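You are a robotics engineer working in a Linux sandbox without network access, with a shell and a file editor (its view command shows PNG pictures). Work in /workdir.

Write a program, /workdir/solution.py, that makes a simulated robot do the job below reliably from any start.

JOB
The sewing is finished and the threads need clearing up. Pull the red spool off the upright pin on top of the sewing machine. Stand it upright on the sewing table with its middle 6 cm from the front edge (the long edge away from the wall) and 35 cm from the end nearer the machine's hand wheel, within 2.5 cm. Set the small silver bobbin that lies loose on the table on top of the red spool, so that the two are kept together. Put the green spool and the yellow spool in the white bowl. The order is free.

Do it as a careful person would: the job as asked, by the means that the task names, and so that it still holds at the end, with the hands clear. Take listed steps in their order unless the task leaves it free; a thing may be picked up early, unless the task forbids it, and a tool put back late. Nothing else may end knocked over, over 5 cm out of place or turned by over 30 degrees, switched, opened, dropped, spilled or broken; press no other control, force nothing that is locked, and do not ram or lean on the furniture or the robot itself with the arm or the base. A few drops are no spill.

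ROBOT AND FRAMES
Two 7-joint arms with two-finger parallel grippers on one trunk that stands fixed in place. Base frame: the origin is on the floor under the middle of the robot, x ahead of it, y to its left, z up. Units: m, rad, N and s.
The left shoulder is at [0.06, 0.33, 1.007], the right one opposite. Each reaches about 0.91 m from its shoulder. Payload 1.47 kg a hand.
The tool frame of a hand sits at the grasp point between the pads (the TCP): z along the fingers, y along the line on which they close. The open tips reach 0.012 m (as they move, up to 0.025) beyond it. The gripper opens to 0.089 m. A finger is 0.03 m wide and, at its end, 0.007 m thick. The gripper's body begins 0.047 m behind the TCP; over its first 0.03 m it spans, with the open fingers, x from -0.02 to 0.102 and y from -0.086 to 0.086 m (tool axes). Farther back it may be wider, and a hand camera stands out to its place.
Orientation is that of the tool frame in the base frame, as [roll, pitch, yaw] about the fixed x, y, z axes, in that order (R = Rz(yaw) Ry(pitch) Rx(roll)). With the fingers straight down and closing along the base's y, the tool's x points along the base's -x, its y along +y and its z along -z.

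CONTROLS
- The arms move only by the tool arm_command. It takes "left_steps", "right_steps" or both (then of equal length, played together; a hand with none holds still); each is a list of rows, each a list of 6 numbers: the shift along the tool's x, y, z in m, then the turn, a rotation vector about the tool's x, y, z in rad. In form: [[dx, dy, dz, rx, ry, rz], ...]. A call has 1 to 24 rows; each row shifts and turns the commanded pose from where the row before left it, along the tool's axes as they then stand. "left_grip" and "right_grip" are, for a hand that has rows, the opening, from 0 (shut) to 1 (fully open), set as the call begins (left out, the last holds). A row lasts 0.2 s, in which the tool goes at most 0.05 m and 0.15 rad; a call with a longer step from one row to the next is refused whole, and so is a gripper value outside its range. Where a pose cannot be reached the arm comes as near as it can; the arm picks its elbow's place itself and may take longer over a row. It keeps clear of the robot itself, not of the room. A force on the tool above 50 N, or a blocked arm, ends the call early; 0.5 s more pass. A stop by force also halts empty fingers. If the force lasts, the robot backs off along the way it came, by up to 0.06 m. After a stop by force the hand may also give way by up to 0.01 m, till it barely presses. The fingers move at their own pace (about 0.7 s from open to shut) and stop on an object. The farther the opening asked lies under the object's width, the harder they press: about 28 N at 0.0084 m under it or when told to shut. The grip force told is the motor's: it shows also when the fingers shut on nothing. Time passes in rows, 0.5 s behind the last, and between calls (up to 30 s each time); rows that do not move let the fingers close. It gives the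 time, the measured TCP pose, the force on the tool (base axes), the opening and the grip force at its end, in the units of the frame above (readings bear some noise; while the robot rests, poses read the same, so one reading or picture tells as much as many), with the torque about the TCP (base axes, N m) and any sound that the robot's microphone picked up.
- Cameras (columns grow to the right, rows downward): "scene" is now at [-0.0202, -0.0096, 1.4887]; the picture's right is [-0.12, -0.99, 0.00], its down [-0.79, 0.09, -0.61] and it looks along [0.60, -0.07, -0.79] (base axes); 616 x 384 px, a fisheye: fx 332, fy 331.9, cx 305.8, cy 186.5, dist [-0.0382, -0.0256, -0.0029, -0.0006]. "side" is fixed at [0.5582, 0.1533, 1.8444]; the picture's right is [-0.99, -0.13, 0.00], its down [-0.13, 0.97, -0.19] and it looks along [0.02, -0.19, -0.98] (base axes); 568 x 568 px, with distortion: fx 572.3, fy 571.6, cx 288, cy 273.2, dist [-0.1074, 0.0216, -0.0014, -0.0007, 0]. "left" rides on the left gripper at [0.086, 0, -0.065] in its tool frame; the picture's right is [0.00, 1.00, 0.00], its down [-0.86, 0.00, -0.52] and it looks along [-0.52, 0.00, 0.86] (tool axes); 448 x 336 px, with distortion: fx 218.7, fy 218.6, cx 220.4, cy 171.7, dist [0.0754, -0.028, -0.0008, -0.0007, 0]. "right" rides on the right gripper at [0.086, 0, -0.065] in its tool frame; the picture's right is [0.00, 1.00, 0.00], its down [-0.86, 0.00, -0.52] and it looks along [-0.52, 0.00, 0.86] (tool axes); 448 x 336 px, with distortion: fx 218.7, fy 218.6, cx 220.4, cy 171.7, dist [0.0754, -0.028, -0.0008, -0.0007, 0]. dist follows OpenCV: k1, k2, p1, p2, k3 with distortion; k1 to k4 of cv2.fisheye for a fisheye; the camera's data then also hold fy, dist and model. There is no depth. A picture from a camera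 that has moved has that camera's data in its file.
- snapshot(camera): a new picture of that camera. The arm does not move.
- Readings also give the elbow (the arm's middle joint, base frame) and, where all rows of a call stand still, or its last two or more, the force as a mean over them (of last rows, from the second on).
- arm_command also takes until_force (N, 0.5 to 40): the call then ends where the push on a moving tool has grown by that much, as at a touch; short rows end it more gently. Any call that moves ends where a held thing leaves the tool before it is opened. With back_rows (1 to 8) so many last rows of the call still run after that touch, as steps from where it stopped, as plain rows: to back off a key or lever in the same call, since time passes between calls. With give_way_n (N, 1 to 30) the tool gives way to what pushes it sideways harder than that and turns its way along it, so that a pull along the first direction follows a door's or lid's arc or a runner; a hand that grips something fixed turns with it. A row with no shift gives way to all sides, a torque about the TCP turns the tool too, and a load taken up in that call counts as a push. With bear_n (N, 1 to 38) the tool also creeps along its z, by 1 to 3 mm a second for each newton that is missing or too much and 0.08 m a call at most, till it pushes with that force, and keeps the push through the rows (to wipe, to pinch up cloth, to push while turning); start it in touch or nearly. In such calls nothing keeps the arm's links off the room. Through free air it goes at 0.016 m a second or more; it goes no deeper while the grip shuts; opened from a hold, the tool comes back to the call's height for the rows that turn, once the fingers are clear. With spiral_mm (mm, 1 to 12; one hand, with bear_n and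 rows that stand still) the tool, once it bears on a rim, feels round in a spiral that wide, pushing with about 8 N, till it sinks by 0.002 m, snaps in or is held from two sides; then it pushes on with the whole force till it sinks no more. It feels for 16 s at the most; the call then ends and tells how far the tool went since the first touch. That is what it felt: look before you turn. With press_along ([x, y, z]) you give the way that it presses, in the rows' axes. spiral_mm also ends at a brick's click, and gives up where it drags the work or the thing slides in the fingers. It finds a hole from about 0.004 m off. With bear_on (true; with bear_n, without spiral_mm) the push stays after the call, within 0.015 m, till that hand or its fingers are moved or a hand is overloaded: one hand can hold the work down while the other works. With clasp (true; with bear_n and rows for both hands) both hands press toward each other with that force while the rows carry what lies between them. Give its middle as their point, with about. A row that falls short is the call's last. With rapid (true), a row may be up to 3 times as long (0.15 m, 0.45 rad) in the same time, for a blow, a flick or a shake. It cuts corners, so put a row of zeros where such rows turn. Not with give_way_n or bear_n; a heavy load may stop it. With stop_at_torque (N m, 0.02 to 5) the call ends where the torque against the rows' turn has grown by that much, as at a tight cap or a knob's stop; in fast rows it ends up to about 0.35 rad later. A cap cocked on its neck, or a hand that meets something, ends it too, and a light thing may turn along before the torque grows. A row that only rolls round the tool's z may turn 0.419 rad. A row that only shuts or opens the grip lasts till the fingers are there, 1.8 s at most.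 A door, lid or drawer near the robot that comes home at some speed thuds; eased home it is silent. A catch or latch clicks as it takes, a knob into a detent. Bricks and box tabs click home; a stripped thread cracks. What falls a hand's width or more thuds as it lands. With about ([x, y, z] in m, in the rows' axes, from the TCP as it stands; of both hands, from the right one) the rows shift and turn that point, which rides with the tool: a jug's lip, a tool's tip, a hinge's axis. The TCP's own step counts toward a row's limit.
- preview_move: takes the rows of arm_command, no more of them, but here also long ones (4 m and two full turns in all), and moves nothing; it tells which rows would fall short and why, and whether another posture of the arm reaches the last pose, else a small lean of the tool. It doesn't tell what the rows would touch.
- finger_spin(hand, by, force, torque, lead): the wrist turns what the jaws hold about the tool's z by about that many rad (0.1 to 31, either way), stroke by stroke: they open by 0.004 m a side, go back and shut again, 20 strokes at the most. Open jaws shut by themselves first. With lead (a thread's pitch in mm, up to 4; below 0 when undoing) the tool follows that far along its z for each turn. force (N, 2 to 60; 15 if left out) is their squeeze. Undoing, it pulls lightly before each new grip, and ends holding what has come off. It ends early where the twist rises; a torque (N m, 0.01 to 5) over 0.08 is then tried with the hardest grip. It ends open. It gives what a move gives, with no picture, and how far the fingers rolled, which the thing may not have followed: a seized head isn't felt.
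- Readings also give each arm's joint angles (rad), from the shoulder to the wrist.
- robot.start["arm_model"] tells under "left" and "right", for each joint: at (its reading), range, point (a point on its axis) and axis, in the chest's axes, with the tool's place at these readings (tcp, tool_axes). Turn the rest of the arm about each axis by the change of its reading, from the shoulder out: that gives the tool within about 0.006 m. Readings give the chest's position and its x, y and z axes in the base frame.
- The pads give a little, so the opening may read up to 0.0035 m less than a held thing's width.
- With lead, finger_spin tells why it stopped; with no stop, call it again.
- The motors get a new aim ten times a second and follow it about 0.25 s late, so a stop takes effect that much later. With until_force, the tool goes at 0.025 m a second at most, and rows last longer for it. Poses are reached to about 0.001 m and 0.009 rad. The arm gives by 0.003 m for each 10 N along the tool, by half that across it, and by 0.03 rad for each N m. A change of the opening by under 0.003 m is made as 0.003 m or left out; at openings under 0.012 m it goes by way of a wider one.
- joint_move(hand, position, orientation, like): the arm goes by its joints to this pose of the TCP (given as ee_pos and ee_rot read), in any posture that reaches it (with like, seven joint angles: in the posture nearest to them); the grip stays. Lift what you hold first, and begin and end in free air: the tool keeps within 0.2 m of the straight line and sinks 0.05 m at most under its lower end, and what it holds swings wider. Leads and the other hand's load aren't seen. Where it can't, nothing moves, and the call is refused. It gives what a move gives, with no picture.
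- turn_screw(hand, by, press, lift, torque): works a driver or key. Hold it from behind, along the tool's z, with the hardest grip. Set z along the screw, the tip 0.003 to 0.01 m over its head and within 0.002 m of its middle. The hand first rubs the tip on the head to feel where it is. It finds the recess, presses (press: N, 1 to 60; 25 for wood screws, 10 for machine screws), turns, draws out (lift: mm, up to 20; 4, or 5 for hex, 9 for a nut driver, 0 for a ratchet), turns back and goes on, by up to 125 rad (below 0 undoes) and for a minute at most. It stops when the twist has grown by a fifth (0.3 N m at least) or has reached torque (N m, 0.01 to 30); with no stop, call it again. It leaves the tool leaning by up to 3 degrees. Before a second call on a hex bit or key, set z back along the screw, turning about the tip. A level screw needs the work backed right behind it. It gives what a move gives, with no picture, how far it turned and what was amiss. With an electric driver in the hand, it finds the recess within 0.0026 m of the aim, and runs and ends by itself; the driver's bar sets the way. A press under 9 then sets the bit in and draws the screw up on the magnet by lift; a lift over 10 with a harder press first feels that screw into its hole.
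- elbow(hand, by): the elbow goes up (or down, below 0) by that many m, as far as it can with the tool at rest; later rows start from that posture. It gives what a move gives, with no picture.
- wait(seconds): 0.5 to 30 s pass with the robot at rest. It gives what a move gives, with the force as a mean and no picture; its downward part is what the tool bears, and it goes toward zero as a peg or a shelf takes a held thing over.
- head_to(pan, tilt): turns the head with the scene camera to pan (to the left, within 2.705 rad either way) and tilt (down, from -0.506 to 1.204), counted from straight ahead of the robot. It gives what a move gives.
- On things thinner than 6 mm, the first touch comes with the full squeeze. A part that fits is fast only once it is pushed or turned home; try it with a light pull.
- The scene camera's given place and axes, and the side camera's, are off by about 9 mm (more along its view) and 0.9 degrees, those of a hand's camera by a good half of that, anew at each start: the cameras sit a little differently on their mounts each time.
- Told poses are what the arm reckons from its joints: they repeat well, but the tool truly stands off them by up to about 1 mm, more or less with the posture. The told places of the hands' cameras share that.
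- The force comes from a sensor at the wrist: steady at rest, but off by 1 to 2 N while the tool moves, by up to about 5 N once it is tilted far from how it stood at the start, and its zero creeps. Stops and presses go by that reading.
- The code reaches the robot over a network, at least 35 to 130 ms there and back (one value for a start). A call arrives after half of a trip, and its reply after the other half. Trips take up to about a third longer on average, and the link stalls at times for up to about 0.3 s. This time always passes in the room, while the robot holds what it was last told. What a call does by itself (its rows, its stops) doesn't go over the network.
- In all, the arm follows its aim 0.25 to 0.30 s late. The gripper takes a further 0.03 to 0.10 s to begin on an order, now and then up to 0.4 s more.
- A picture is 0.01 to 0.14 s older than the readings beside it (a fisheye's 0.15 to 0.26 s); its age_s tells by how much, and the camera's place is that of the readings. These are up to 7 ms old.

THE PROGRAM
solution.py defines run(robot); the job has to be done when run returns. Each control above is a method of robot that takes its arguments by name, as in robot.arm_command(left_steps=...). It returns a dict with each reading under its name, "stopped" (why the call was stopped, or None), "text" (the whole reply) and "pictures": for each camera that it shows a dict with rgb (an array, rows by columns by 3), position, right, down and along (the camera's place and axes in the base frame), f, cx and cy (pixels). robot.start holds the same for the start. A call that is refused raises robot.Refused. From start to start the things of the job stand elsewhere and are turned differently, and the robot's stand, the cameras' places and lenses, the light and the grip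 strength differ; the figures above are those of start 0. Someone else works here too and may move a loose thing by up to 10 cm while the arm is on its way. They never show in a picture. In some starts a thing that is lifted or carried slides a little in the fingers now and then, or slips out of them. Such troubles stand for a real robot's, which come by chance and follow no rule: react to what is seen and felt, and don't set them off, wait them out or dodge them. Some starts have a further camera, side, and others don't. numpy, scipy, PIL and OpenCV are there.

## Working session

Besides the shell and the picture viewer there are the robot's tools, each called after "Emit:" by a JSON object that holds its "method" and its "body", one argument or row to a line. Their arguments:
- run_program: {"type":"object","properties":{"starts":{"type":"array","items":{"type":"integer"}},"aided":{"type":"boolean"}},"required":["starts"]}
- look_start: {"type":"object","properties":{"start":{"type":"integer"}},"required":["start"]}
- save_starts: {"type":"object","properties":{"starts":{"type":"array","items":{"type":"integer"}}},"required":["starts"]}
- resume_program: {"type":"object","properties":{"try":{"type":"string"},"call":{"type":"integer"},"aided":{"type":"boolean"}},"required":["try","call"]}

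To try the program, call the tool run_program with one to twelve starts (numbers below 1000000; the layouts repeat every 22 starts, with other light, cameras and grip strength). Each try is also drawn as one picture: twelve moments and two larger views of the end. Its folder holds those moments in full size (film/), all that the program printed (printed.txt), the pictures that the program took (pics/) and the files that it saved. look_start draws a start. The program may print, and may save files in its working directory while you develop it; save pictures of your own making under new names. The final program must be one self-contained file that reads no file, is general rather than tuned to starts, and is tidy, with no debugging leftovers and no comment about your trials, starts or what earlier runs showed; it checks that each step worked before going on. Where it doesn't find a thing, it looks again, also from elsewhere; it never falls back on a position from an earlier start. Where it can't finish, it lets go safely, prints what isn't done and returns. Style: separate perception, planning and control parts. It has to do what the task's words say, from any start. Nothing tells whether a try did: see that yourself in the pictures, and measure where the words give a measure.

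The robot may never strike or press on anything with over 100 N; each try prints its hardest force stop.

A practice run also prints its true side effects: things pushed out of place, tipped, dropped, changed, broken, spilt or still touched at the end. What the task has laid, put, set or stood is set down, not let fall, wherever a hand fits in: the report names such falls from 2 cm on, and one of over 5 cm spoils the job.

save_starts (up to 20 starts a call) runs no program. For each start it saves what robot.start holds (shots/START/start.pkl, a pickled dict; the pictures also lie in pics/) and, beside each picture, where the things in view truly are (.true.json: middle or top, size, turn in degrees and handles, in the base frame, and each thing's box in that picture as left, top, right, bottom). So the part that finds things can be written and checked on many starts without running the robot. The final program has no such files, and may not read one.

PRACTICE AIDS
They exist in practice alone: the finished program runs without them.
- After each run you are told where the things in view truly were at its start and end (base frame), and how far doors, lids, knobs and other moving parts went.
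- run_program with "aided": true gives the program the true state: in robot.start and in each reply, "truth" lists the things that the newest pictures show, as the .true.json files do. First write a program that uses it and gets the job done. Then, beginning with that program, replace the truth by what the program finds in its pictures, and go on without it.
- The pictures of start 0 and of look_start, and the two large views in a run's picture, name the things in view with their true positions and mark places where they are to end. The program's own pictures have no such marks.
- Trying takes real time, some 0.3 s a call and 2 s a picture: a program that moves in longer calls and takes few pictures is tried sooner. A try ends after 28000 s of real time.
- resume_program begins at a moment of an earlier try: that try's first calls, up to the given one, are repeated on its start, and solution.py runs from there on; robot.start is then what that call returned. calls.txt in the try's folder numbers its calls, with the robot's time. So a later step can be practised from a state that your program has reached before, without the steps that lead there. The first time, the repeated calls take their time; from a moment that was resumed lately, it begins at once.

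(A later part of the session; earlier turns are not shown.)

View /workdir/dev/m.png

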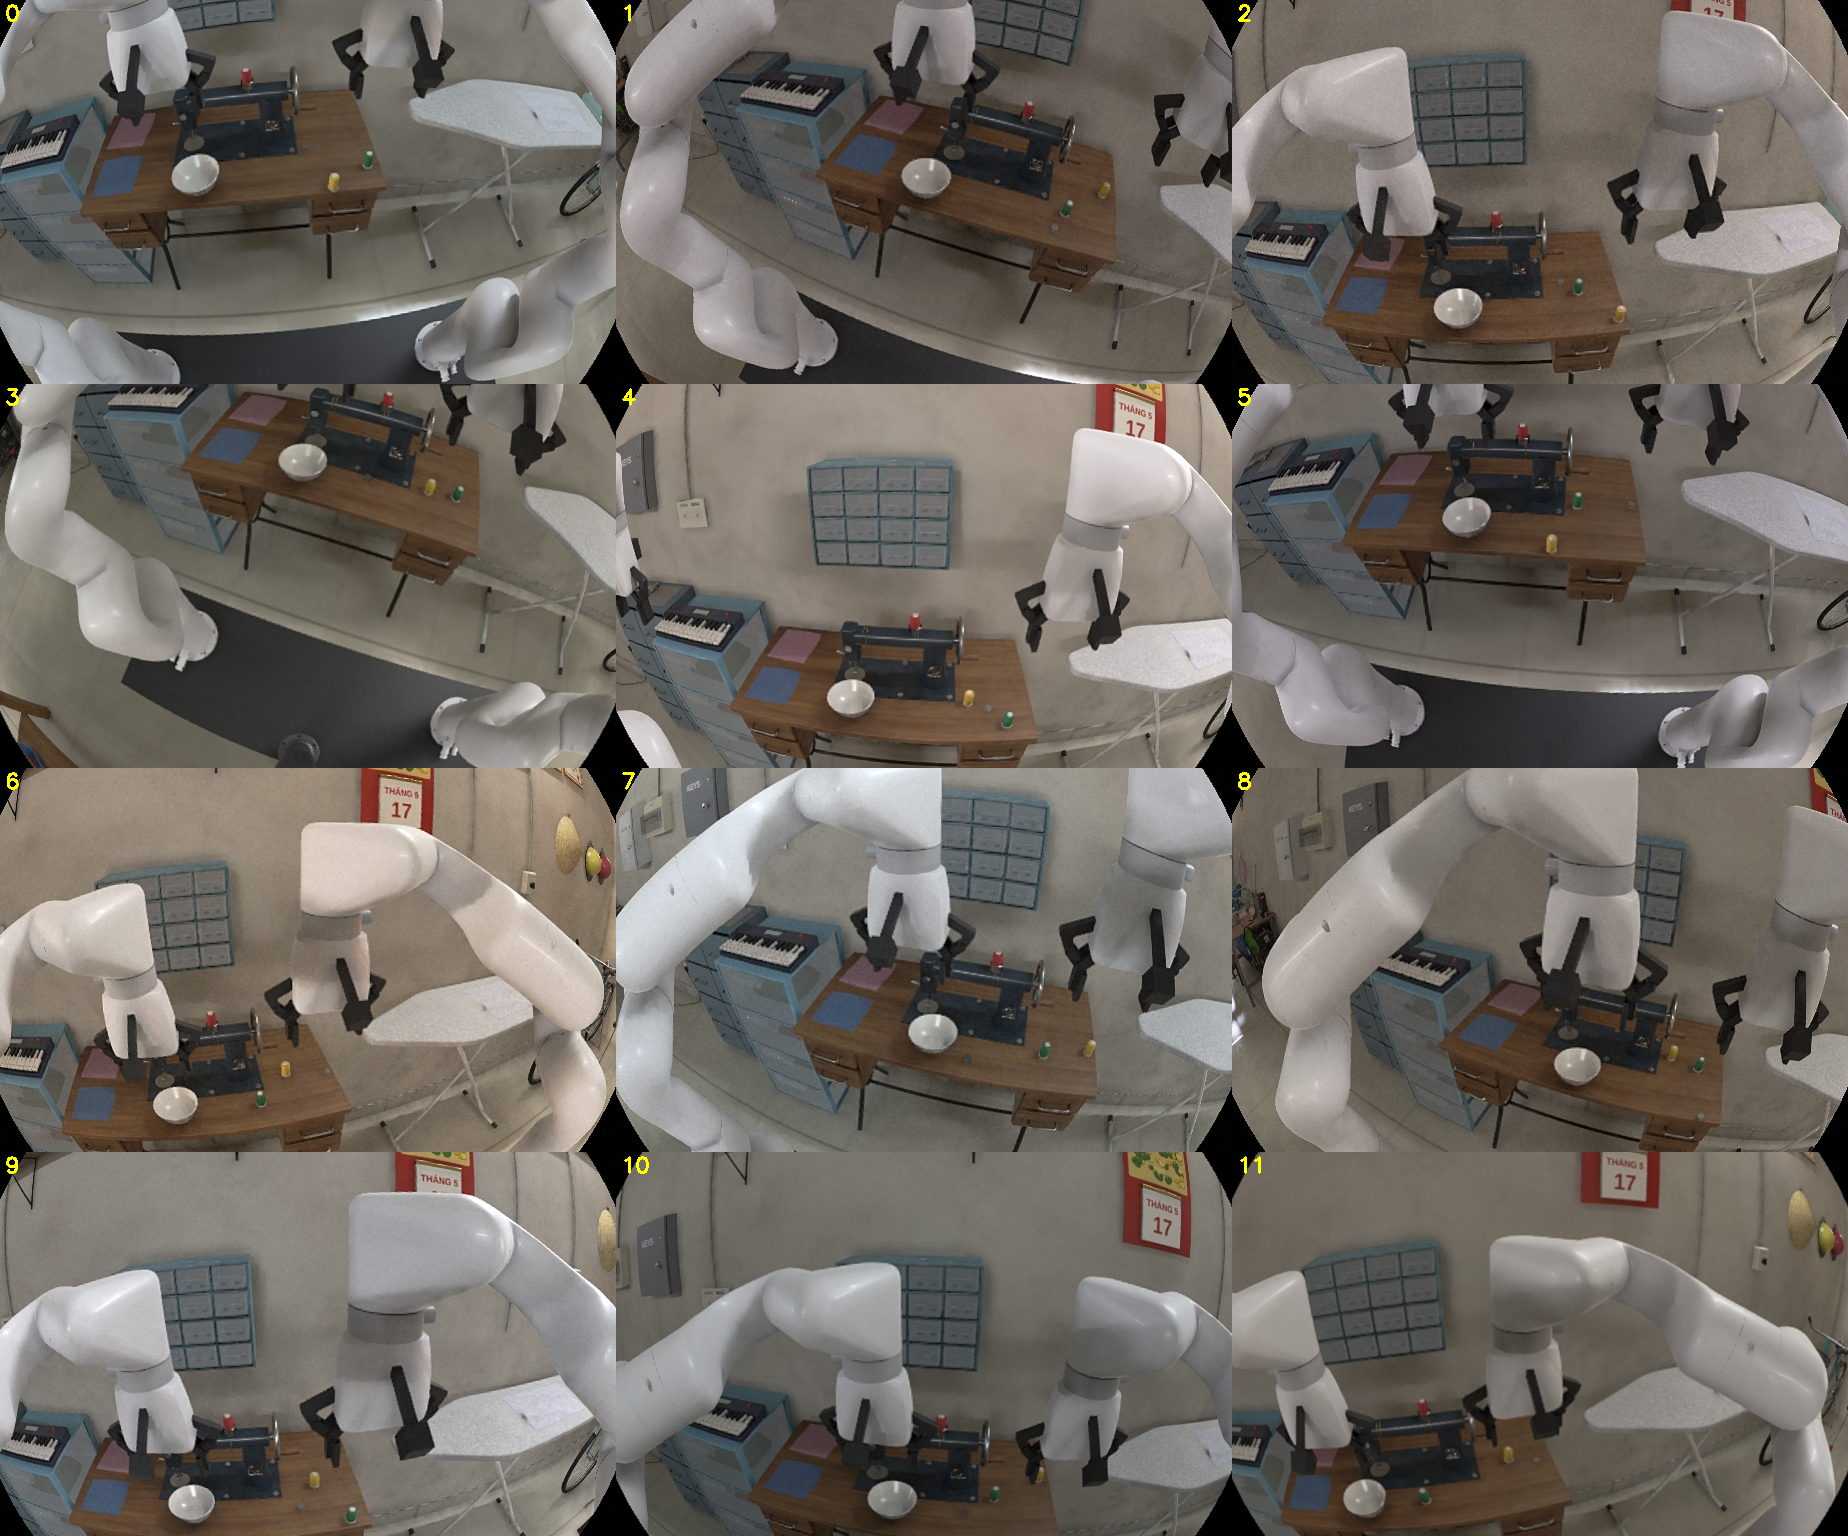

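```bash
cd /workdir; python3 - <<'E'
import pickle,cv2,numpy as np
st=pickle.load(open('shots/0/start.pkl','rb'))
P=st['pictures']
a=cv2.resize(P['side']['rgb'][100:500,80:360,::-1],None,fx=3,fy=3,interpolation=cv2.INTER_CUBIC)
b=cv2.resize(P['scene']['rgb'][50:250,150:400,::-1],None,fx=3,fy=3,interpolation=cv2.INTER_CUBIC)
c=cv2.resize(P['left']['rgb'][130:330,30:280,::-1],None,fx=3,fy=3,interpolation=cv2.INTER_CUBIC)
cv2.imwrite('dev/m.png',np.hstack([a,np.vstack([b,c])]))
for s in range(40):
    st=pickle.load(open(f'shots/{s}/start.pkl','rb'))
    print(s,[(k,p['rgb'].shape[:2],p['f']) for k,p in st['pictures'].items()], st['pictures'].get('side',{}).get('position'), st['left_ee_rot'],st['right_ee_rot'])
E
```

```text
0 [('scene', (384, 616), 332.0), ('right', (336, 448), 218.7), ('left', (336, 448), 218.7), ('side', (568, 568), 572.3)] [0.5582 0.1533 1.8444] [-3.142, 0.0, 3.14] [-3.141, 0.0, 3.142]
1 [('scene', (384, 616), 332.0), ('right', (336, 448), 218.7), ('left', (336, 448), 218.7), ('side', (568, 568), 603.9)] [0.4507 0.2338 1.8734] [3.141, 0.0, -3.142] [-3.142, 0.004, -3.14]
2 [('scene', (384, 616), 332.0), ('right', (336, 448), 218.7), ('left', (336, 448), 218.7), ('side', (568, 568), 516.7)] [0.6653 0.0254 1.8373] [3.141, 0.0, -3.141] [3.14, 0.002, -3.138]
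3 [('scene', (384, 616), 332.0), ('right', (336, 448), 218.7), ('left', (336, 448), 218.7), ('side', (568, 568), 542.0)] [ 0.69   -0.1751  1.8246] [-3.141, 0.0, 3.141] [-3.142, 0.0, -3.141]
4 [('scene', (384, 616), 332.0), ('right', (336, 448), 218.7), ('left', (336, 448), 218.7), ('side', (568, 568), 699.3)] [0.3194 0.0637 1.9721] [-3.142, 0.0, -3.142] [-3.141, 0.002, -3.14]
5 [('scene', (384, 616), 332.0), ('right', (336, 448), 218.7), ('left', (336, 448), 218.7), ('side', (568, 568), 568.0)] [0.6028 0.0035 1.9153] [3.14, 0.002, 3.14] [3.141, -0.002, 3.141]
6 [('scene', (384, 616), 332.0), ('right', (336, 448), 218.7), ('left', (336, 448), 218.7), ('side', (568, 568), 663.9)] [0.4262 0.0926 1.8738] [-3.141, 0.0, 3.141] [-3.141, 0.0, 3.141]
7 [('scene', (384, 616), 332.0), ('right', (336, 448), 218.7), ('left', (336, 448), 218.7), ('side', (568, 568), 613.9)] [ 0.5251 -0.1733  1.8464] [3.141, 0.0, 3.142] [-3.142, 0.0, -3.14]
8 [('scene', (384, 616), 332.0), ('right', (336, 448), 218.7), ('left', (336, 448), 218.7), ('side', (568, 568), 625.1)] [ 0.3844 -0.1218  1.8316] [-3.142, 0.0, 3.14] [-3.14, -0.002, -3.141]
9 [('scene', (384, 616), 332.0), ('right', (336, 448), 218.7), ('left', (336, 448), 218.7), ('side', (568, 568), 504.3)] [0.6927 0.0605 1.8417] [-3.141, 0.0, -3.141] [-3.14, -0.002, -3.14]
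10 [('scene', (384, 616), 332.0), ('right', (336, 448), 218.7), ('left', (336, 448), 218.7), ('side', (568, 568), 671.0)] [ 0.5786 -0.1411  1.8747] [3.142, 0.0, -3.141] [-3.141, 0.0, -3.14]
11 [('scene', (384, 616), 332.0), ('right', (336, 448), 218.7), ('left', (336, 448), 218.7), ('side', (568, 568), 699.3)] [0.4376 0.1761 1.8918] [-3.142, 0.0, -3.141] [-3.141, 0.0, -3.138]
12 [('scene', (384, 616), 332.0), ('right', (336, 448), 218.7), ('left', (336, 448), 218.7), ('side', (568, 568), 679.3)] [0.4624 0.059  1.8383] [-3.141, 0.0, -3.14] [-3.142, -0.001, -3.142]
13 [('scene', (384, 616), 332.0), ('right', (336, 448), 218.7), ('left', (336, 448), 218.7), ('side', (568, 568), 639.5)] [ 0.5472 -0.2028  1.8041] [3.141, 0.0, 3.141] [3.14, 0.0, 3.14]
14 [('scene', (384, 616), 332.0), ('right', (336, 448), 218.7), ('left', (336, 448), 218.7), ('side', (568, 568), 519.5)] [0.7449 0.2277 1.8313] [3.141, 0.0, -3.142] [3.14, 0.003, -3.14]
15 [('scene', (384, 616), 332.0), ('right', (336, 448), 218.7), ('left', (336, 448), 218.7), ('side', (568, 568), 699.3)] [0.4955 0.4655 1.9244] [-3.142, 0.002, -3.142] [3.14, 0.002, -3.136]
16 [('scene', (384, 616), 332.0), ('right', (336, 448), 218.7), ('left', (336, 448), 218.7), ('side', (568, 568), 587.4)] [ 0.6048 -0.1722  1.9286] [-3.142, 0.0, -3.142] [3.141, -0.002, -3.14]
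17 [('scene', (384, 616), 332.0), ('right', (336, 448), 218.7), ('left', (336, 448), 218.7), ('side', (568, 568), 641.0)] [0.4674 0.0103 1.8525] [3.141, 0.0, -3.141] [-3.141, 0.0, 3.141]
18 [('scene', (384, 616), 332.0), ('right', (336, 448), 218.7), ('left', (336, 448), 218.7), ('side', (568, 568), 656.2)] [ 0.5177 -0.0562  1.8969] [3.141, -0.002, -3.142] [-3.138, 0.0, 3.14]
19 [('scene', (384, 616), 332.0), ('right', (336, 448), 218.7), ('left', (336, 448), 218.7), ('side', (568, 568), 502.8)] [ 0.7328 -0.3039  1.8523] [-3.142, 0.0, -3.142] [3.141, 0.0, 3.14]
20 [('scene', (384, 616), 332.0), ('right', (336, 448), 218.7), ('left', (336, 448), 218.7), ('side', (568, 568), 650.3)] [ 0.6171 -0.2718  1.8608] [3.141, 0.0, -3.141] [3.141, 0.002, 3.141]
21 [('scene', (384, 616), 332.0), ('right', (336, 448), 218.7), ('left', (336, 448), 218.7), ('side', (568, 568), 522.9)] [ 0.6144 -0.0224  1.8591] [-3.14, 0.002, 3.142] [3.14, 0.002, -3.142]
22 [('scene', (384, 616), 332.0), ('right', (336, 448), 218.7), ('left', (336, 448), 218.7), ('side', (568, 568), 566.3)] [0.6152 0.1086 1.8502] [3.141, 0.002, -3.141] [-3.141, 0.0, 3.14]
23 [('scene', (384, 616), 332.0), ('right', (336, 448), 218.7), ('left', (336, 448), 218.7), ('side', (568, 568), 610.9)] [0.4564 0.243  1.8872] [3.142, 0.0, 3.141] [-3.14, -0.002, -3.142]
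24 [('scene', (384, 616), 332.0), ('right', (336, 448), 218.7), ('left', (336, 448), 218.7), ('side', (568, 568), 562.6)] [ 0.5211 -0.2209  1.821 ] [3.141, 0.0, 3.141] [3.141, 0.0, 3.141]
25 [('scene', (384, 616), 332.0), ('right', (336, 448), 218.7), ('left', (336, 448), 218.7), ('side', (568, 568), 618.6)] [ 0.342  -0.1696  1.8172] [3.14, -0.002, 3.142] [-3.142, 0.0, -3.14]
26 [('scene', (384, 616), 332.0), ('right', (336, 448), 218.7), ('left', (336, 448), 218.7), ('side', (568, 568), 699.3)] [0.5442 0.0384 1.9876] [-3.141, 0.0, -3.142] [3.142, 0.0, -3.142]
27 [('scene', (384, 616), 332.0), ('right', (336, 448), 218.7), ('left', (336, 448), 218.7), ('side', (568, 568), 589.7)] [ 0.4061 -0.0748  1.9   ] [3.141, 0.002, -3.136] [-3.141, 0.002, -3.14]
28 [('scene', (384, 616), 332.0), ('right', (336, 448), 218.7), ('left', (336, 448), 218.7), ('side', (568, 568), 542.7)] [ 0.7588 -0.2084  1.8716] [3.141, 0.002, -3.14] [3.138, 0.002, -3.142]
29 [('scene', (384, 616), 332.0), ('right', (336, 448), 218.7), ('left', (336, 448), 218.7), ('side', (568, 568), 569.9)] [ 0.6872 -0.0537  1.8488] [3.14, 0.002, 3.142] [-3.14, -0.002, -3.141]
30 [('scene', (384, 616), 332.0), ('right', (336, 448), 218.7), ('left', (336, 448), 218.7), ('side', (568, 568), 627.0)] [0.4461 0.0465 1.8702] [3.14, -0.002, -3.14] [3.142, -0.002, 3.138]
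31 [('scene', (384, 616), 332.0), ('right', (336, 448), 218.7), ('left', (336, 448), 218.7), ('side', (568, 568), 472.9)] [ 0.6295 -0.2431  1.7907] [3.142, 0.0, -3.14] [-3.142, 0.002, 3.14]
32 [('scene', (384, 616), 332.0), ('right', (336, 448), 218.7), ('left', (336, 448), 218.7), ('side', (568, 568), 635.7)] [0.4758 0.034  1.8773] [-3.141, 0.0, -3.141] [-3.141, 0.001, 3.142]
33 [('scene', (384, 616), 332.0), ('right', (336, 448), 218.7), ('left', (336, 448), 218.7), ('side', (568, 568), 660.3)] [0.6239 0.1288 1.9039] [-3.142, 0.0, 3.141] [3.141, 0.0, 3.14]
34 [('scene', (384, 616), 332.0), ('right', (336, 448), 218.7), ('left', (336, 448), 218.7), ('side', (568, 568), 699.3)] [0.5355 0.0416 1.995 ] [3.14, 0.0, 3.141] [3.14, 0.0, -3.141]
35 [('scene', (384, 616), 332.0), ('right', (336, 448), 218.7), ('left', (336, 448), 218.7), ('side', (568, 568), 687.4)] [0.5391 0.1717 1.8423] [3.141, 0.002, -3.142] [3.141, 0.0, -3.142]
36 [('scene', (384, 616), 332.0), ('right', (336, 448), 218.7), ('left', (336, 448), 218.7), ('side', (568, 568), 574.4)] [ 0.6767 -0.0481  1.8807] [-3.142, 0.002, -3.142] [-3.14, 0.002, 3.14]
37 [('scene', (384, 616), 332.0), ('right', (336, 448), 218.7), ('left', (336, 448), 218.7), ('side', (568, 568), 670.5)] [0.2456 0.2317 1.9519] [-3.14, -0.002, -3.14] [-3.14, 0.0, 3.141]
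38 [('scene', (384, 616), 332.0), ('right', (336, 448), 218.7), ('left', (336, 448), 218.7), ('side', (568, 568), 634.6)] [ 0.5101 -0.2971  1.9039] [-3.141, 0.0, -3.141] [3.138, -0.002, 3.14]
39 [('scene', (384, 616), 332.0), ('right', (336, 448), 218.7), ('left', (336, 448), 218.7), ('side', (568, 568), 468.9)] [ 0.6657 -0.0098  1.8514] [3.14, 0.002, 3.138] [3.141, 0.0, -3.141]
```

View /workdir/dev/m.png

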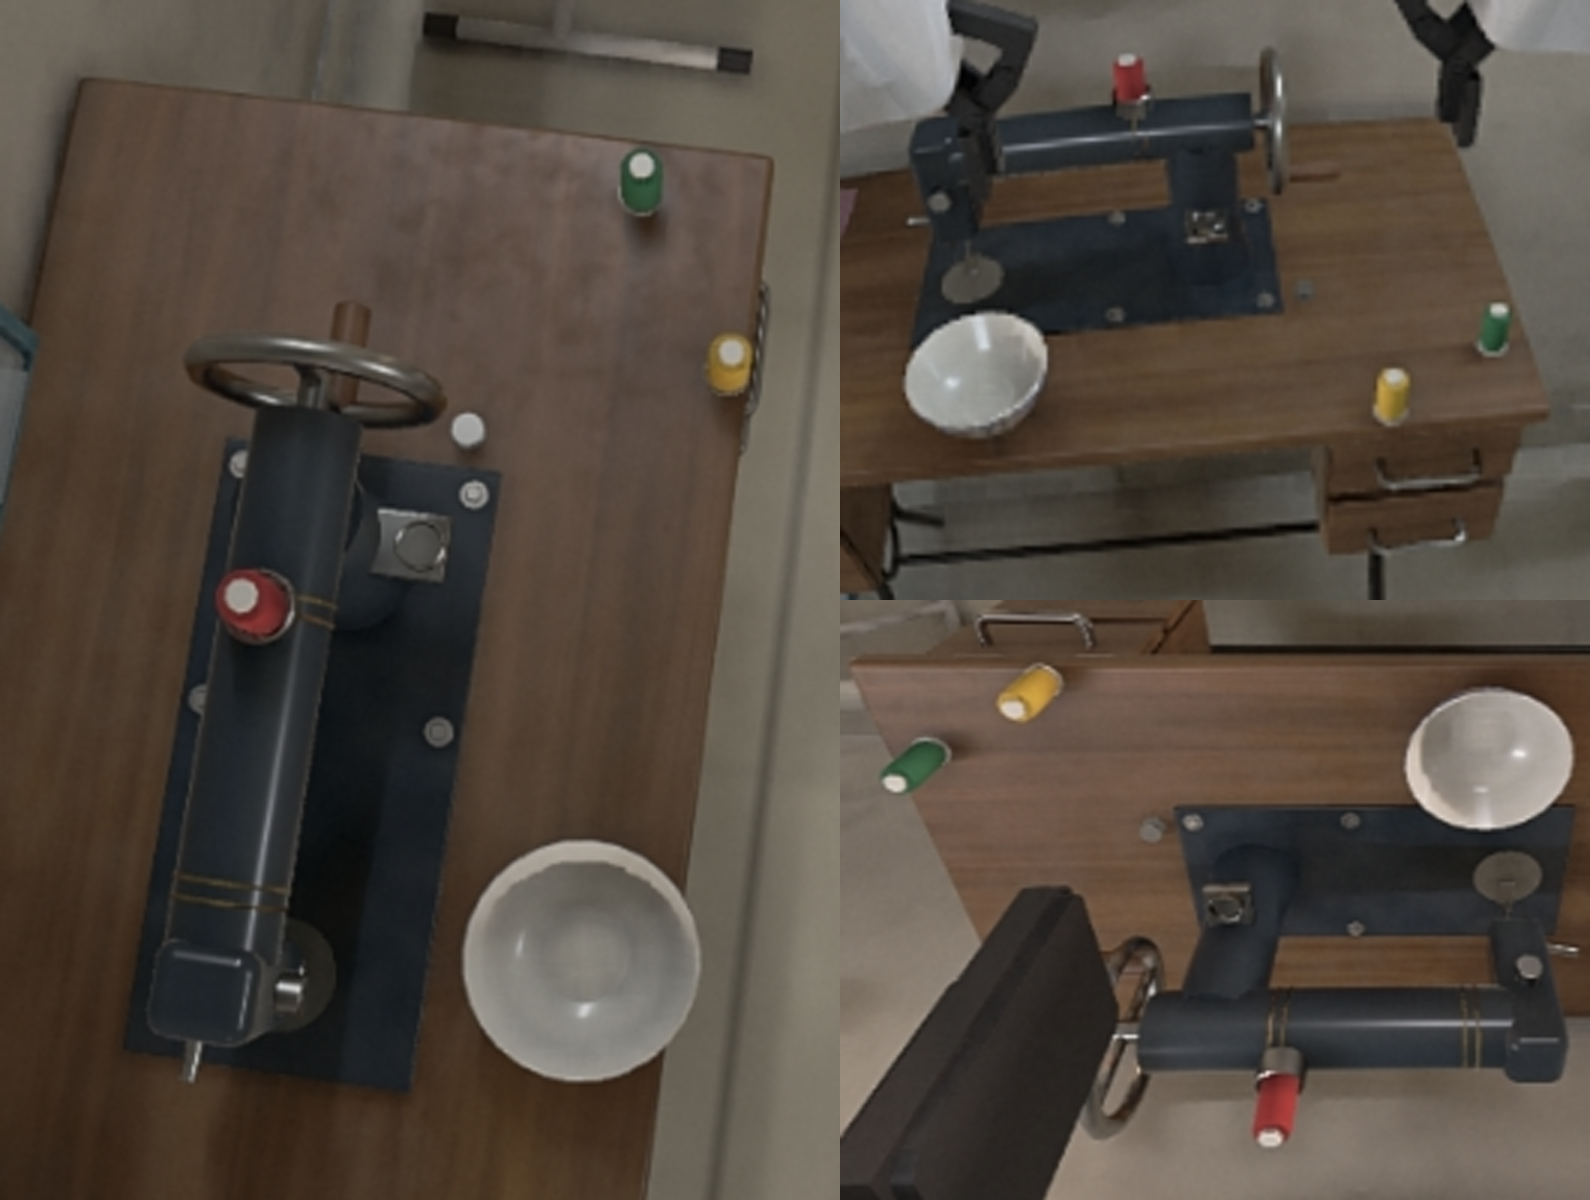

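```bash
cd /workdir; cat > dev/base.py <<'E'
import math, pickle
import numpy as np, cv2
from scipy.spatial.transform import Rotation as Rot

def rpy(r): return Rot.from_euler('xyz', r).as_matrix()
def tool_rot(az, tilt, up=True):
    """fingers point toward azimuth az, tilt from straight down; camera on the far/top side if up"""
    h = np.array([math.cos(az), math.sin(az), 0.]); e = np.array([0, 0, 1.])
    z = h*math.sin(tilt) - e*math.cos(tilt); x = h*math.cos(tilt) + e*math.sin(tilt)
    if not up: x = -x
    return np.column_stack([x, np.cross(z, x), z])
class Cam:
    def __init__(s, p):
        s.rgb = p.get('rgb'); s.pos = np.array(p['position'], float)
        R = np.column_stack([p['right'], p['down'], p['along']]).astype(float)
        u,_,v = np.linalg.svd(R); s.R = u@v
        s.K = np.array([[p['f'],0,p['cx']],[0,p.get('fy',p['f']),p['cy']],[0,0,1.]])
        s.d = np.array(p['dist'], float); s.fish = p['model']=='fisheye'
    def proj(s, X):
        X = (np.asarray(X,float).reshape(-1,3)-s.pos)@s.R
        z=np.zeros(3)
        if s.fish: return cv2.fisheye.projectPoints(X.reshape(-1,1,3), z, z, s.K, s.d)[0].reshape(-1,2)
        return cv2.projectPoints(X, z, z, s.K, s.d)[0].reshape(-1,2)
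    def ray(s, uv):
        uv = np.asarray(uv,float).reshape(-1,1,2)
        n = (cv2.fisheye.undistortPoints(uv,s.K,s.d) if s.fish else cv2.undistortPoints(uv,s.K,s.d)).reshape(-1,2)
        d = np.c_[n,np.ones(len(n))]@s.R.T
        return d/np.linalg.norm(d,axis=1)[:,None]
    def onz(s, uv, z):
        d = s.ray(uv); return s.pos + d*((z-s.pos[2])/d[:,2])[:,None]
class Rb:
    def __init__(s, robot): s.r=robot; s.last=robot.start; s.log=[]
    def do(s, name, tag='', **k):
        o = getattr(s.r,name)(**k)
        if 'left_ee_pos' in o: s.last=o
        s.log.append((name,tag,k,o)); return o
    def pose(s,h): return np.array(s.last[h+'_ee_pos']), rpy(s.last[h+'_ee_rot'])
    def rows(s,h,p,R,step=0.04,turn=0.13):
        p0,R0=s.pose(h); w=Rot.from_matrix(R0.T@R).as_rotvec()
        n=max(1,math.ceil(np.linalg.norm(p-p0)/step),math.ceil(np.linalg.norm(w)/turn))
        out=[];Rc=R0
        for i in range(n):
            out.append(list(Rc.T@(p-p0)/n)+list(w/n)); Rc=Rc@Rot.from_rotvec(w/n).as_matrix()
        return [[float(v) for v in r] for r in out]
    def go(s,h,p,R=None,grip=None,step=0.04,**k):
        if R is None: R=s.pose(h)[1]
        rows=s.rows(h,np.array(p,float),R,step)
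        for i in range(0,len(rows),24):
            a={h+'_steps':rows[i:i+24]}
            if grip is not None: a[h+'_grip']=grip
            o=s.do('arm_command',**a,**k)
            if o['stopped']: break
        q,Q=s.pose(h)
        print('go',h,np.round(p,3),'err',np.round(q-p,4),round(float(np.linalg.norm(Rot.from_matrix(Q.T@R).as_rotvec())),3),o['stopped'],'F',o[h+'_contact_force'],'w',o[h+'_gripper_width'],o[h+'_gripper_force'],'q',o[h+'_joint angles'],list(o.get('pictures',{})))
        return o
    def grip(s,h,g):
        o=s.do('arm_command',**{h+'_steps':[[0.]*6],h+'_grip':g}); print('grip',g,o[h+'_gripper_width'],o[h+'_gripper_force'],o[h+'_contact_force']); return o
    def jm(s,h,p,R,like=None):
        k={} if like is None else {'like':like}
        o=s.do('joint_move',hand=h,position=[float(v) for v in p],orientation=[float(v) for v in Rot.from_matrix(R).as_euler('xyz')],**k)
        print('jm',o['stopped'],o[h+'_ee_pos'],o[h+'_joint angles'],o['time']); return o
    def snap(s,c,tag=''): return s.do('snapshot',tag,camera=c)
    def save(s): pickle.dump(s.log,open('log.pkl','wb'))
E
cat > dev/e1.py <<'E'
import time
def run(robot):
    b=Rb(robot); D=math.radians
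    try:
        t=time.time(); o=b.snap('right'); print(o['text'],o.keys(),time.time()-t)
        o=b.do('head_to',pan=0.0,tilt=0.85); print(o['text'],list(o['pictures']))
        b.jm('left',[0.42,0.45,1.1],tool_rot(0,D(30)))
        b.jm('right',[0.5,-0.25,1.05],tool_rot(0,D(30)))
        b.snap('scene','a');b.snap('right','a');b.snap('left','a')
        t=time.time(); o=b.go('right',[0.62,-0.2,0.95],tool_rot(0,D(30))); print(o['text'],time.time()-t); b.snap('right','b')
        o=b.do('preview_move',right_steps=b.rows('right',np.array([0.82,0.1,1.0]),tool_rot(0,D(10)),0.1,0.3)); print(o)
        o=b.do('preview_move',right_steps=b.rows('right',np.array([0.6,-0.2,1.0]),tool_rot(0,D(10)),0.1,0.3)); print(o)
        b.go('right',[0.611,-0.269,0.86],tool_rot(0,D(20))); b.snap('right','c')
        b.go('right',[0.66,-0.15,0.86],tool_rot(D(20),D(30))); b.snap('right','d')
        b.go('right',[0.66,-0.25,0.90],tool_rot(D(50),D(70))); b.snap('right','e')
        b.go('right',[0.55,-0.05,0.92],tool_rot(D(10),D(80))); b.snap('right','f')
        b.go('right',[0.62,-0.02,1.02],tool_rot(D(20),D(70))); b.snap('right','g')
        b.go('right',[0.62,-0.05,1.12],tool_rot(D(20),D(50))); b.snap('right','h')
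        b.go('right',[0.45,-0.10,1.1],tool_rot(0,0))
        b.go('left',[0.45,0.22,1.12],tool_rot(D(-90),D(60)))
        for g in (1,.7,.45,.25,0):
            b.grip('right',g); b.snap('right',f'g{g}'); b.snap('left',f'g{g}'); b.snap('scene',f'g{g}')
        b.go('right',[0.45,-0.10,1.1],tool_rot(D(90),0))
        for g in (0,.25,.45,.7,1):
            b.grip('right',g); b.snap('left',f'h{g}'); b.snap('scene',f'h{g}')
    finally: b.save()
E
cat dev/base.py dev/e1.py > solution.py
```

```text
(no output)
```

Emit:
{"method": "run_program", "body": {
  "starts": [0],
  "aided": true
}}

```text
start 0: the program ran to its end; ended at 41 s after 61 calls; force stops 0; side effects: none; picture: runs/003_start0/film.png
truly, at the start (base frame, m): thread spool middle [0.765, 0.06, 0.991], turned 0.0 degrees; sewing table middle [0.765, 0.17, 0.378], turned -90.0 degrees; bobbin middle [0.7, -0.093, 0.766], turned -95.0 degrees; thread spool middle [0.611, -0.269, 0.783], turned -127.0 degrees; batter bowl middle [0.582, 0.222, 0.794], turned -10.0 degrees; thread spool middle [0.54, -0.154, 0.783], turned -163.0 degrees
truly, at the end (base frame, m): thread spool middle [0.765, 0.06, 0.991], turned 0.0 degrees; sewing table middle [0.765, 0.17, 0.378], turned -90.0 degrees; bobbin middle [0.7, -0.093, 0.766], turned -95.0 degrees; thread spool middle [0.611, -0.269, 0.783], turned -127.0 degrees; batter bowl middle [0.582, 0.222, 0.794], turned -10.0 degrees; thread spool middle [0.54, -0.154, 0.783], turned -163.0 degrees; sewing machine wheel middle [0.765, -0.075, 0.923], turned to 0.0 degrees (shut 0.0, open 360.0); presser foot lever middle [0.782, 0.278, 0.822], slid to 0.0 (shut 0.0, open 0.02)
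truly, parts that move: top do key slides from 0 (shut) to 7 (open) mm: -0 at the start, -0 to -0 on the way, -0 at the end; high si key slides from 0 (shut) to 7 (open) mm: -0 at the start, -0 to -0 on the way, -0 at the end; sewing machine wheel turns from 0 (shut) to 360 (open) degrees: 0 at the start, 0 to 0 on the way, 0 at the end; upper right sewing drawer slides from 0 (shut) to 281 (open) mm: 0 at the start, 0 to 0 on the way, 0 at the end; bottom right notions cabinet drawer slides from 0 (shut) to 125 (open) mm: 0 at the start, 0 to 0 on the way, 0 at the end; lower right sewing drawer slides from 0 (shut) to 281 (open) mm: 0 at the start, 0 to 0 on the way, 0 at the end; presser foot lever slides from 0 (shut) to 20 (open) mm: 0 at the start, 0 to 0 on the way, 0 at the end; needle bar slides from 0 (shut) to 21 (open) mm: 0 at the start, 0 to 0 on the way, 0 at the end
ame': 'bottom right notions cabinet drawer', 'centre': [0.923, 0.024, 1.149], 'handles': [[0.84, 0.024, 1.164]], 'moves': 'slides', 'axis': [-1.0, 0.0, 0.0], 'now': 0.0, 'shut_open': [0.0, 0.125]}, {'name': 'lower right sewing drawer', 'centre': [0.685, -0.2, 0.529], 'handles': [[0.518, -0.2, 0.541]], 'moves': 'slides', 'axis': [-1.0, 0.0, 0.0], 'now': 0.0, 'shut_open': [0.0, 0.281]}, {'name': 'cloth patch', 'centre': [0.668, 0.528, 0.761], 'corners': [[0.744, 0.607, 0.761], [0.587, 0.609, 0.761], [0.588, 0.451, 0.761], [0.745, 0.449, 0.763]], 'top_z': 0.763, 'own_corners': [[0.587, 0.609, 0.761], [0.588, 0.451, 0.761], [0.745, 0.449, 0.763], [0.744, 0.607, 0.761]], 'lies_open': 1.0}], 'pictures': {}}
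go right [ 0.611 -0.269  0.86 ] err [ 0.0003  0.0005 -0.0013] 0.011 None F [0.6, 0.2, -0.2] w 0.0887 0.1 q [-2.145, -0.382, 2.267, 2.18, 0.592, 0.414, -0.298] []
go right [ 0.66 -0.15  0.86] err [ 0.0001 -0.0008 -0.0001] 0.007 None F [0.4, 0.5, 0.2] w 0.0887 0.0 q [-2.318, -0.476, 2.623, 2.004, 0.803, 0.267, -0.667] []
go right [ 0.66 -0.25  0.9 ] err [-0.0003 -0.0005  0.0004] 0.003 None F [0.7, 1.1, 0.0] w 0.0887 0.1 q [-2.697, -0.447, 2.512, 2.115, 1.93, 1.152, -2.391] []
go right [ 0.55 -0.05  0.92] err [ 0.0127 -0.0227 -0.0029] 0.085 None F [0.9, 0.9, -0.1] w 0.0887 0.0 q [-1.042, -1.628, 1.717, 2.344, 3.004, 0.52, -1.361] []
go right [ 0.62 -0.02  1.02] err [ 0.0007 -0.0002 -0.0011] 0.004 None F [0.5, 1.3, 0.0] w 0.0887 0.0 q [-1.241, -1.278, 1.529, 2.087, 2.365, 0.565, -1.197] []
go right [ 0.62 -0.05  1.12] err [-0.0006  0.001   0.0002] 0.008 None F [0.3, 1.1, -0.1] w 0.0887 0.0 q [-1.286, -0.965, 1.306, 1.918, 1.435, 0.846, -0.7] []
go right [ 0.45 -0.1   1.1 ] err [-0.0006 -0.0001 -0.0002] 0.008 None F [0.2, 0.0, 0.4] w 0.0887 0.1 q [-1.29, -0.864, 1.147, 1.691, 0.789, 1.799, -0.091] []
go left [0.45 0.22 1.12] err [-0.0005  0.0005  0.0006] 0.007 None F [-0.2, -0.1, 0.1] w 0.0887 0.0 q [-0.133, -0.239, -0.122, 2.131, 0.972, 1.607, -1.976] []
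grip 1 0.0887 0.1 [0.1, 0.2, 0.0]
grip 0.7 0.0619 0.0 [0.1, 0.3, -0.1]
grip 0.45 0.0401 0.0 [0.1, 0.3, 0.1]
grip 0.25 0.022 0.0 [-0.2, 0.1, 0.0]
grip 0 0.0 22.9 [-0.1, 0.3, -0.1]
go right [ 0.45 -0.1   1.1 ] err [-0.0002  0.0001  0.0004] 0.006 None F [-0.4, 0.3, 0.1] w 0.0 22.6 q [-1.08, -0.524, 1.241, 1.724, 0.497, 1.599, -1.445] []
grip 0 0.0 22.8 [-0.1, 0.1, -0.1]
grip 0.25 0.022 0.0 [0.0, 0.2, -0.1]
grip 0.45 0.0401 0.1 [-0.2, 0.1, 0.0]
grip 0.7 0.0619 0.0 [0.2, -0.1, -0.2]
grip 1 0.0887 0.0 [-0.1, 0.0, 0.2]
```

```bash
cd /workdir; ls runs/003_start0 runs/003_start0/pics | head -70; cut -c1-420 runs/003_start0/printed.txt | head -90; python3 - <<'E'
import pickle
L=pickle.load(open('/workdir/runs/003_start0/log.pkl','rb'))
seen={}
for n,t,k,o in L:
    for th in o.get('truth',[]): seen[(th['name'],tuple(th['centre']))]=th
for v in seen.values(): print(str(v)[:330])
E
```

```text
runs/003_start0:
calls.txt
film
film.png
log.pkl
pics
printed.txt
solution.py

runs/003_start0/pics:
000_left.json
000_left.png
000_right.json
000_right.png
000_scene.json
000_scene.png
000_side.json
000_side.png
001_right.json
001_right.png
006_scene.json
006_scene.png
007_right.json
007_right.png
008_left.json
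008_left.png
010_right.json
010_right.png
014_right.json
014_right.png
016_right.json
016_right.png
019_right.json
019_right.png
021_right.json
021_right.png
024_right.json
024_right.png
026_right.json
026_right.png
031_right.json
031_right.png
032_left.json
032_left.png
033_scene.json
033_scene.png
035_right.json
035_right.png
036_left.json
036_left.png
037_scene.json
037_scene.png
039_right.json
039_right.png
040_left.json
040_left.png
041_scene.json
041_scene.png
043_right.json
043_right.png
044_left.json
044_left.png
045_scene.json
045_scene.png
047_right.json
047_right.png
048_left.json
048_left.png
049_scene.json
049_scene.png
taken dict_keys(['stopped', 'text', 'taken', 'truth', 'pictures']) 0.59783935546875
time: 1.2
left_ee_pos: [0.3614, 0.1501, 1.2111]
left_ee_rot: [-3.142, 0.0, 3.14]
left_contact_force: [0.0, 0.0, 0.0]
left_moment: [0.0, 0.0, 0.0]
left_gripper_width: 0.0887
left_gripper_force: 0.0
left_joint angles: [0.902, -0.326, -0.264, 1.642, -0.087, 1.813, -2.513]
left_elbow: [0.0419, 0.3739, 1.3009]
right_ee_pos: [0.3532, -0.1696, 1.2252]
right_ee_rot: [-3.141, 0.0, 3.142]
right_contact_force: [0.0, 0.0, 0.1]
right_moment: [0.01, -0.01, 0.0]
right_gripper_width: 0.0887
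right_gripper_force: 0.0
right_joint angles: [1.203, -0.403, -0.468, 1.62, -0.187, 1.88, -2.431]
right_elbow: [0.0559, -0.4059, 1.295]
chest position: [0.0001, 0.0, 1.007]
chest axes: [[1.0, 0.0, 0.0], [0.0, 1.0, 0.0], [0.0, 0.0, 1.0]]
head pan, tilt: [0.0, 0.85] []
jm None [0.4199, 0.4502, 1.0993] [-0.78, -0.744, 0.251, 2.44, 0.517, 1.021, -0.735] 4.0
jm None [0.5002, -0.2502, 1.0498] [-0.651, -0.653, 0.749, 2.417, 0.567, 0.754, -0.225] 7.2
go right [ 0.62 -0.2   0.95] err [ 0.0001 -0.0003  0.0007] 0.007 None F [0.5, 0.6, -0.1] w 0.0887 0.1 q [-1.667, -0.279, 1.901, 2.185, 0.284, 0.368, 0.077] []
time: 9.1
left_ee_pos: [0.4201, 0.4499, 1.0997]
left_ee_rot: [-3.142, -0.522, 0.0]
left_contact_force: [0.3, 0.3, 0.4]
left_moment: [-0.03, 0.08, -0.02]
left_gripper_width: 0.0887
left_gripper_force: 0.1
left_joint angles: [-0.778, -0.744, 0.251, 2.438, 0.517, 1.021, -0.735]
left_elbow: [-0.0452, 0.2081, 1.2568]
right_ee_pos: [0.6201, -0.2003, 0.9507]
right_ee_rot: [3.135, -0.525, 0.0]
right_contact_force: [0.5, 0.6, -0.1]
right_moment: [-0.06, 0.06, -0.04]
right_gripper_width: 0.0887
right_gripper_force: 0.1
right_joint angles: [-1.667, -0.279, 1.901, 2.185, 0.284, 0.368, 0.077]
right_elbow: [0.1191, -0.238, 1.2839]
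right joints allow a turn about the tool's z of: [3.491, -3.491]
chest position: [0.0001, 0.0, 1.007]
chest axes: [[1.0, 0.0, 0.0], [0.0, 1.0, 0.0], [0.0, 0.0, 1.0]]
head pan, tilt: [0.0, 0.85] 2.3503572940826416
{'stopped': None, 'text': 'right hand would fall short: row 3, 4 (row 3: the arm is stretched; short by 0.041 m and 0.035 rad; no clear posture reaches the last pose from here)', 'right hand would fall short': 'row 3, 4 (row 3: the arm is stretched; short by 0.041 m and 0.035 rad; no clear posture reaches the last pose from here)', 'truth': [{'name': 'thread spool', 'centre': [0.765, 0.06, 0.991], 'size': [0.03, 0.03
{'stopped': None, 'text': 'every row is in reach', 'every row is in reach': '', 'truth': [{'name': 'thread spool', 'centre': [0.765, 0.06, 0.991], 'size': [0.03, 0.03, 0.047], 'yaw': 0.0, 'tilt': 0, 'foot_top_z': [0.968, 1.015]}, {'name': 'sewing table', 'centre': [0.765, 0.17, 0.378], 'size': [0.96, 0.48, 0.764], 'yaw': -90.0, 'tilt': 0, 'foot_top_z': [-0.004, 0.76]}, {'name': 'bobbin', 'centre': [0.7, -0.093, 0.766
go right [ 0.611 -0.269  0.86 ] err [ 0.0003  0.0005 -0.0013] 0.011 None F [0.6, 0.2, -0.2] w 0.0887 0.1 q [-2.145, -0.382, 2.267, 2.18, 0.592, 0.414, -0.298] []
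go right [ 0.66 -0.15  0.86] err [ 0.0001 -0.0008 -0.0001] 0.007 None F [0.4, 0.5, 0.2] w 0.0887 0.0 q [-2.318, -0.476, 2.623, 2.004, 0.803, 0.267, -0.667] []
go right [ 0.66 -0.25  0.9 ] err [-0.0003 -0.0005  0.0004] 0.003 None F [0.7, 1.1, 0.0] w 0.0887 0.1 q [-2.697, -0.447, 2.512, 2.115, 1.93, 1.152, -2.391] []
go right [ 0.55 -0.05  0.92] err [ 0.0127 -0.0227 -0.0029] 0.085 None F [0.9, 0.9, -0.1] w 0.0887 0.0 q [-1.042, -1.628, 1.717, 2.344, 3.004, 0.52, -1.361] []
go right [ 0.62 -0.02  1.02] err [ 0.0007 -0.0002 -0.0011] 0.004 None F [0.5, 1.3, 0.0] w 0.0887 0.0 q [-1.241, -1.278, 1.529, 2.087, 2.365, 0.565, -1.197] []
go right [ 0.62 -0.05  1.12] err [-0.0006  0.001   0.0002] 0.008 None F [0.3, 1.1, -0.1] w 0.0887 0.0 q [-1.286, -0.965, 1.306, 1.918, 1.435, 0.846, -0.7] []
go right [ 0.45 -0.1   1.1 ] err [-0.0006 -0.0001 -0.0002] 0.008 None F [0.2, 0.0, 0.4] w 0.0887 0.1 q [-1.29, -0.864, 1.147, 1.691, 0.789, 1.799, -0.091] []
go left [0.45 0.22 1.12] err [-0.0005  0.0005  0.0006] 0.007 None F [-0.2, -0.1, 0.1] w 0.0887 0.0 q [-0.133, -0.239, -0.122, 2.131, 0.972, 1.607, -1.976] []
grip 1 0.0887 0.1 [0.1, 0.2, 0.0]
grip 0.7 0.0619 0.0 [0.1, 0.3, -0.1]
grip 0.45 0.0401 0.0 [0.1, 0.3, 0.1]
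grip 0.25 0.022 0.0 [-0.2, 0.1, 0.0]
grip 0 0.0 22.9 [-0.1, 0.3, -0.1]
go right [ 0.45 -0.1   1.1 ] err [-0.0002  0.0001  0.0004] 0.006 None F [-0.4, 0.3, 0.1] w 0.0 22.6 q [-1.08, -0.524, 1.241, 1.724, 0.497, 1.599, -1.445] []
grip 0 0.0 22.8 [-0.1, 0.1, -0.1]
grip 0.25 0.022 0.0 [0.0, 0.2, -0.1]
grip 0.45 0.0401 0.1 [-0.2, 0.1, 0.0]
grip 0.7 0.0619 0.0 [0.2, -0.1, -0.2]
grip 1 0.0887 0.0 [-0.1, 0.0, 0.2]
{'name': 'thread spool', 'centre': [0.765, 0.06, 0.991], 'size': [0.03, 0.03, 0.047], 'yaw': 0.0, 'tilt': 0, 'foot_top_z': [0.968, 1.015]}
{'name': 'sewing table', 'centre': [0.765, 0.17, 0.378], 'size': [0.96, 0.48, 0.764], 'yaw': -90.0, 'tilt': 0, 'foot_top_z': [-0.004, 0.76]}
{'name': 'bobbin', 'centre': [0.7, -0.093, 0.766], 'size': [0.021, 0.021, 0.012], 'yaw': -95.0, 'tilt': 0, 'foot_top_z': [0.76, 0.772]}
{'name': 'thread spool', 'centre': [0.611, -0.269, 0.783], 'size': [0.03, 0.03, 0.047], 'yaw': -127.0, 'tilt': 0, 'foot_top_z': [0.76, 0.807]}
{'name': 'batter bowl', 'centre': [0.582, 0.222, 0.794], 'size': [0.137, 0.13, 0.068], 'yaw': -10.0, 'tilt': 0, 'foot_top_z': [0.76, 0.828]}
{'name': 'thread spool', 'centre': [0.54, -0.154, 0.783], 'size': [0.03, 0.03, 0.047], 'yaw': -163.0, 'tilt': 0, 'foot_top_z': [0.76, 0.807]}
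{'name': 'top do key', 'centre': [0.684, 0.715, 0.915], 'handles': [[0.68, 0.715, 0.92]], 'moves': 'slides', 'axis': [0.0, 0.0, -1.0], 'now': -0.0, 'shut_open': [0.0, 0.007]}
{'name': 'cloth patch', 'centre': [0.668, 0.528, 0.761], 'corners': [[0.744, 0.607, 0.761], [0.587, 0.609, 0.761], [0.588, 0.451, 0.761], [0.745, 0.449, 0.763]], 'top_z': 0.763, 'own_corners': [[0.587, 0.609, 0.761], [0.588, 0.451, 0.761], [0.745, 0.449, 0.763], [0.744, 0.607, 0.761]], 'lies_open': 1.0}
{'name': 'high si key', 'centre': [0.684, 0.74, 0.915], 'handles': [[0.68, 0.74, 0.92]], 'moves': 'slides', 'axis': [0.0, 0.0, -1.0], 'now': -0.0, 'shut_open': [0.0, 0.007]}
{'name': 'sewing machine wheel', 'centre': [0.765, -0.075, 0.923], 'handles': [[0.765, -0.108, 0.87]], 'moves': 'turns', 'axis': [0.0, 1.0, 0.0], 'pivot': [0.765, -0.052, 0.935], 'now': 0.0, 'shut_open': [0.0, 360.0]}
{'name': 'upper right sewing drawer', 'centre': [0.685, -0.2, 0.659], 'handles': [[0.518, -0.2, 0.671]], 'moves': 'slides', 'axis': [-1.0, 0.0, 0.0], 'now': 0.0, 'shut_open': [0.0, 0.281]}
{'name': 'bottom right notions cabinet drawer', 'centre': [0.923, 0.024, 1.149], 'handles': [[0.84, 0.024, 1.164]], 'moves': 'slides', 'axis': [-1.0, 0.0, 0.0], 'now': 0.0, 'shut_open': [0.0, 0.125]}
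{'name': 'lower right sewing drawer', 'centre': [0.685, -0.2, 0.529], 'handles': [[0.518, -0.2, 0.541]], 'moves': 'slides', 'axis': [-1.0, 0.0, 0.0], 'now': 0.0, 'shut_open': [0.0, 0.281]}
{'name': 'presser foot lever', 'centre': [0.782, 0.278, 0.822], 'handles': [[0.795, 0.31, 0.834]], 'moves': 'slides', 'axis': [0.0, 0.0, -1.0], 'now': 0.0, 'shut_open': [0.0, 0.02]}
{'name': 'needle bar', 'centre': [0.765, 0.27, 0.826], 'moves': 'slides', 'axis': [0.0, 0.0, -1.0], 'now': 0.0, 'shut_open': [0.0, 0.021]}
{'name': 'bottom third notions cabinet drawer', 'centre': [0.923, 0.121, 1.149], 'handles': [[0.84, 0.121, 1.164]], 'moves': 'slides', 'axis': [-1.0, 0.0, 0.0], 'now': 0.0, 'shut_open': [0.0, 0.125]}
{'name': 'third right notions cabinet drawer', 'centre': [0.923, 0.024, 1.222], 'handles': [[0.84, 0.024, 1.237]], 'moves': 'slides', 'axis': [-1.0, 0.0, 0.0], 'now': 0.0, 'shut_open': [0.0, 0.125]}
{'name': 'third third notions cabinet drawer', 'centre': [0.923, 0.121, 1.222], 'handles': [[0.84, 0.121, 1.237]], 'moves': 'slides', 'axis': [-1.0, 0.0, 0.0], 'now': 0.0, 'shut_open': [0.0, 0.125]}
{'name': 'bottom second notions cabinet drawer', 'centre': [0.923, 0.218, 1.149], 'handles': [[0.84, 0.218, 1.164]], 'moves': 'slides', 'axis': [-1.0, 0.0, 0.0], 'now': 0.0, 'shut_open': [0.0, 0.125]}
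{'name': 'second right notions cabinet drawer', 'centre': [0.923, 0.024, 1.295], 'handles': [[0.84, 0.024, 1.31]], 'moves': 'slides', 'axis': [-1.0, 0.0, 0.0], 'now': 0.0, 'shut_open': [0.0, 0.125]}
{'name': 'second third notions cabinet drawer', 'centre': [0.923, 0.121, 1.295], 'handles': [[0.84, 0.121, 1.31]], 'moves': 'slides', 'axis': [-1.0, 0.0, 0.0], 'now': 0.0, 'shut_open': [0.0, 0.125]}
{'name': 'top right notions cabinet drawer', 'centre': [0.923, 0.024, 1.368], 'handles': [[0.84, 0.024, 1.383]], 'moves': 'slides', 'axis': [-1.0, 0.0, 0.0], 'now': 0.0, 'shut_open': [0.0, 0.125]}
```

```bash
cd /workdir; cat > dev/lm.py <<'E'
import pickle,sys,numpy as np,cv2
def load(run): return pickle.load(open(run+'/log.pkl','rb'))
def pics(L):
    return [(t,c,p,o) for n,t,k,o in L for c,p in o.get('pictures',{}).items()]
def mont(ims,cols,out='/workdir/dev/m.png',labels=None):
    h=max(i.shape[0] for i in ims);w=max(i.shape[1] for i in ims)
    rows=-(-len(ims)//cols); M=np.zeros((rows*h,cols*w,3),np.uint8)
    for k,i in enumerate(ims):
        i=np.ascontiguousarray(i[:,:,::-1] if i.ndim==3 else np.dstack([i]*3))
        if labels: cv2.putText(i,str(labels[k]),(3,14),0,0.5,(0,255,255),1)
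        r,c=divmod(k,cols);M[r*h:r*h+i.shape[0],c*w:c*w+i.shape[1]]=i
    cv2.imwrite(out,M)
E
cd dev; python3 - <<'E'
from lm import *
P=pics(load('../runs/003_start0'))
sel=[p for p in P if (p[1]=='right' and p[0] in('a','b','c','d','e','f','g','h','g0','g0.25')) or (p[1]=='left' and p[0] in ('g1','g0.25','h0','h0.25','h0.45','h1'))]
mont([p[2]['rgb'] for p in sel],4,labels=[p[:2] for p in sel])
E
```

```text
(no output)
```

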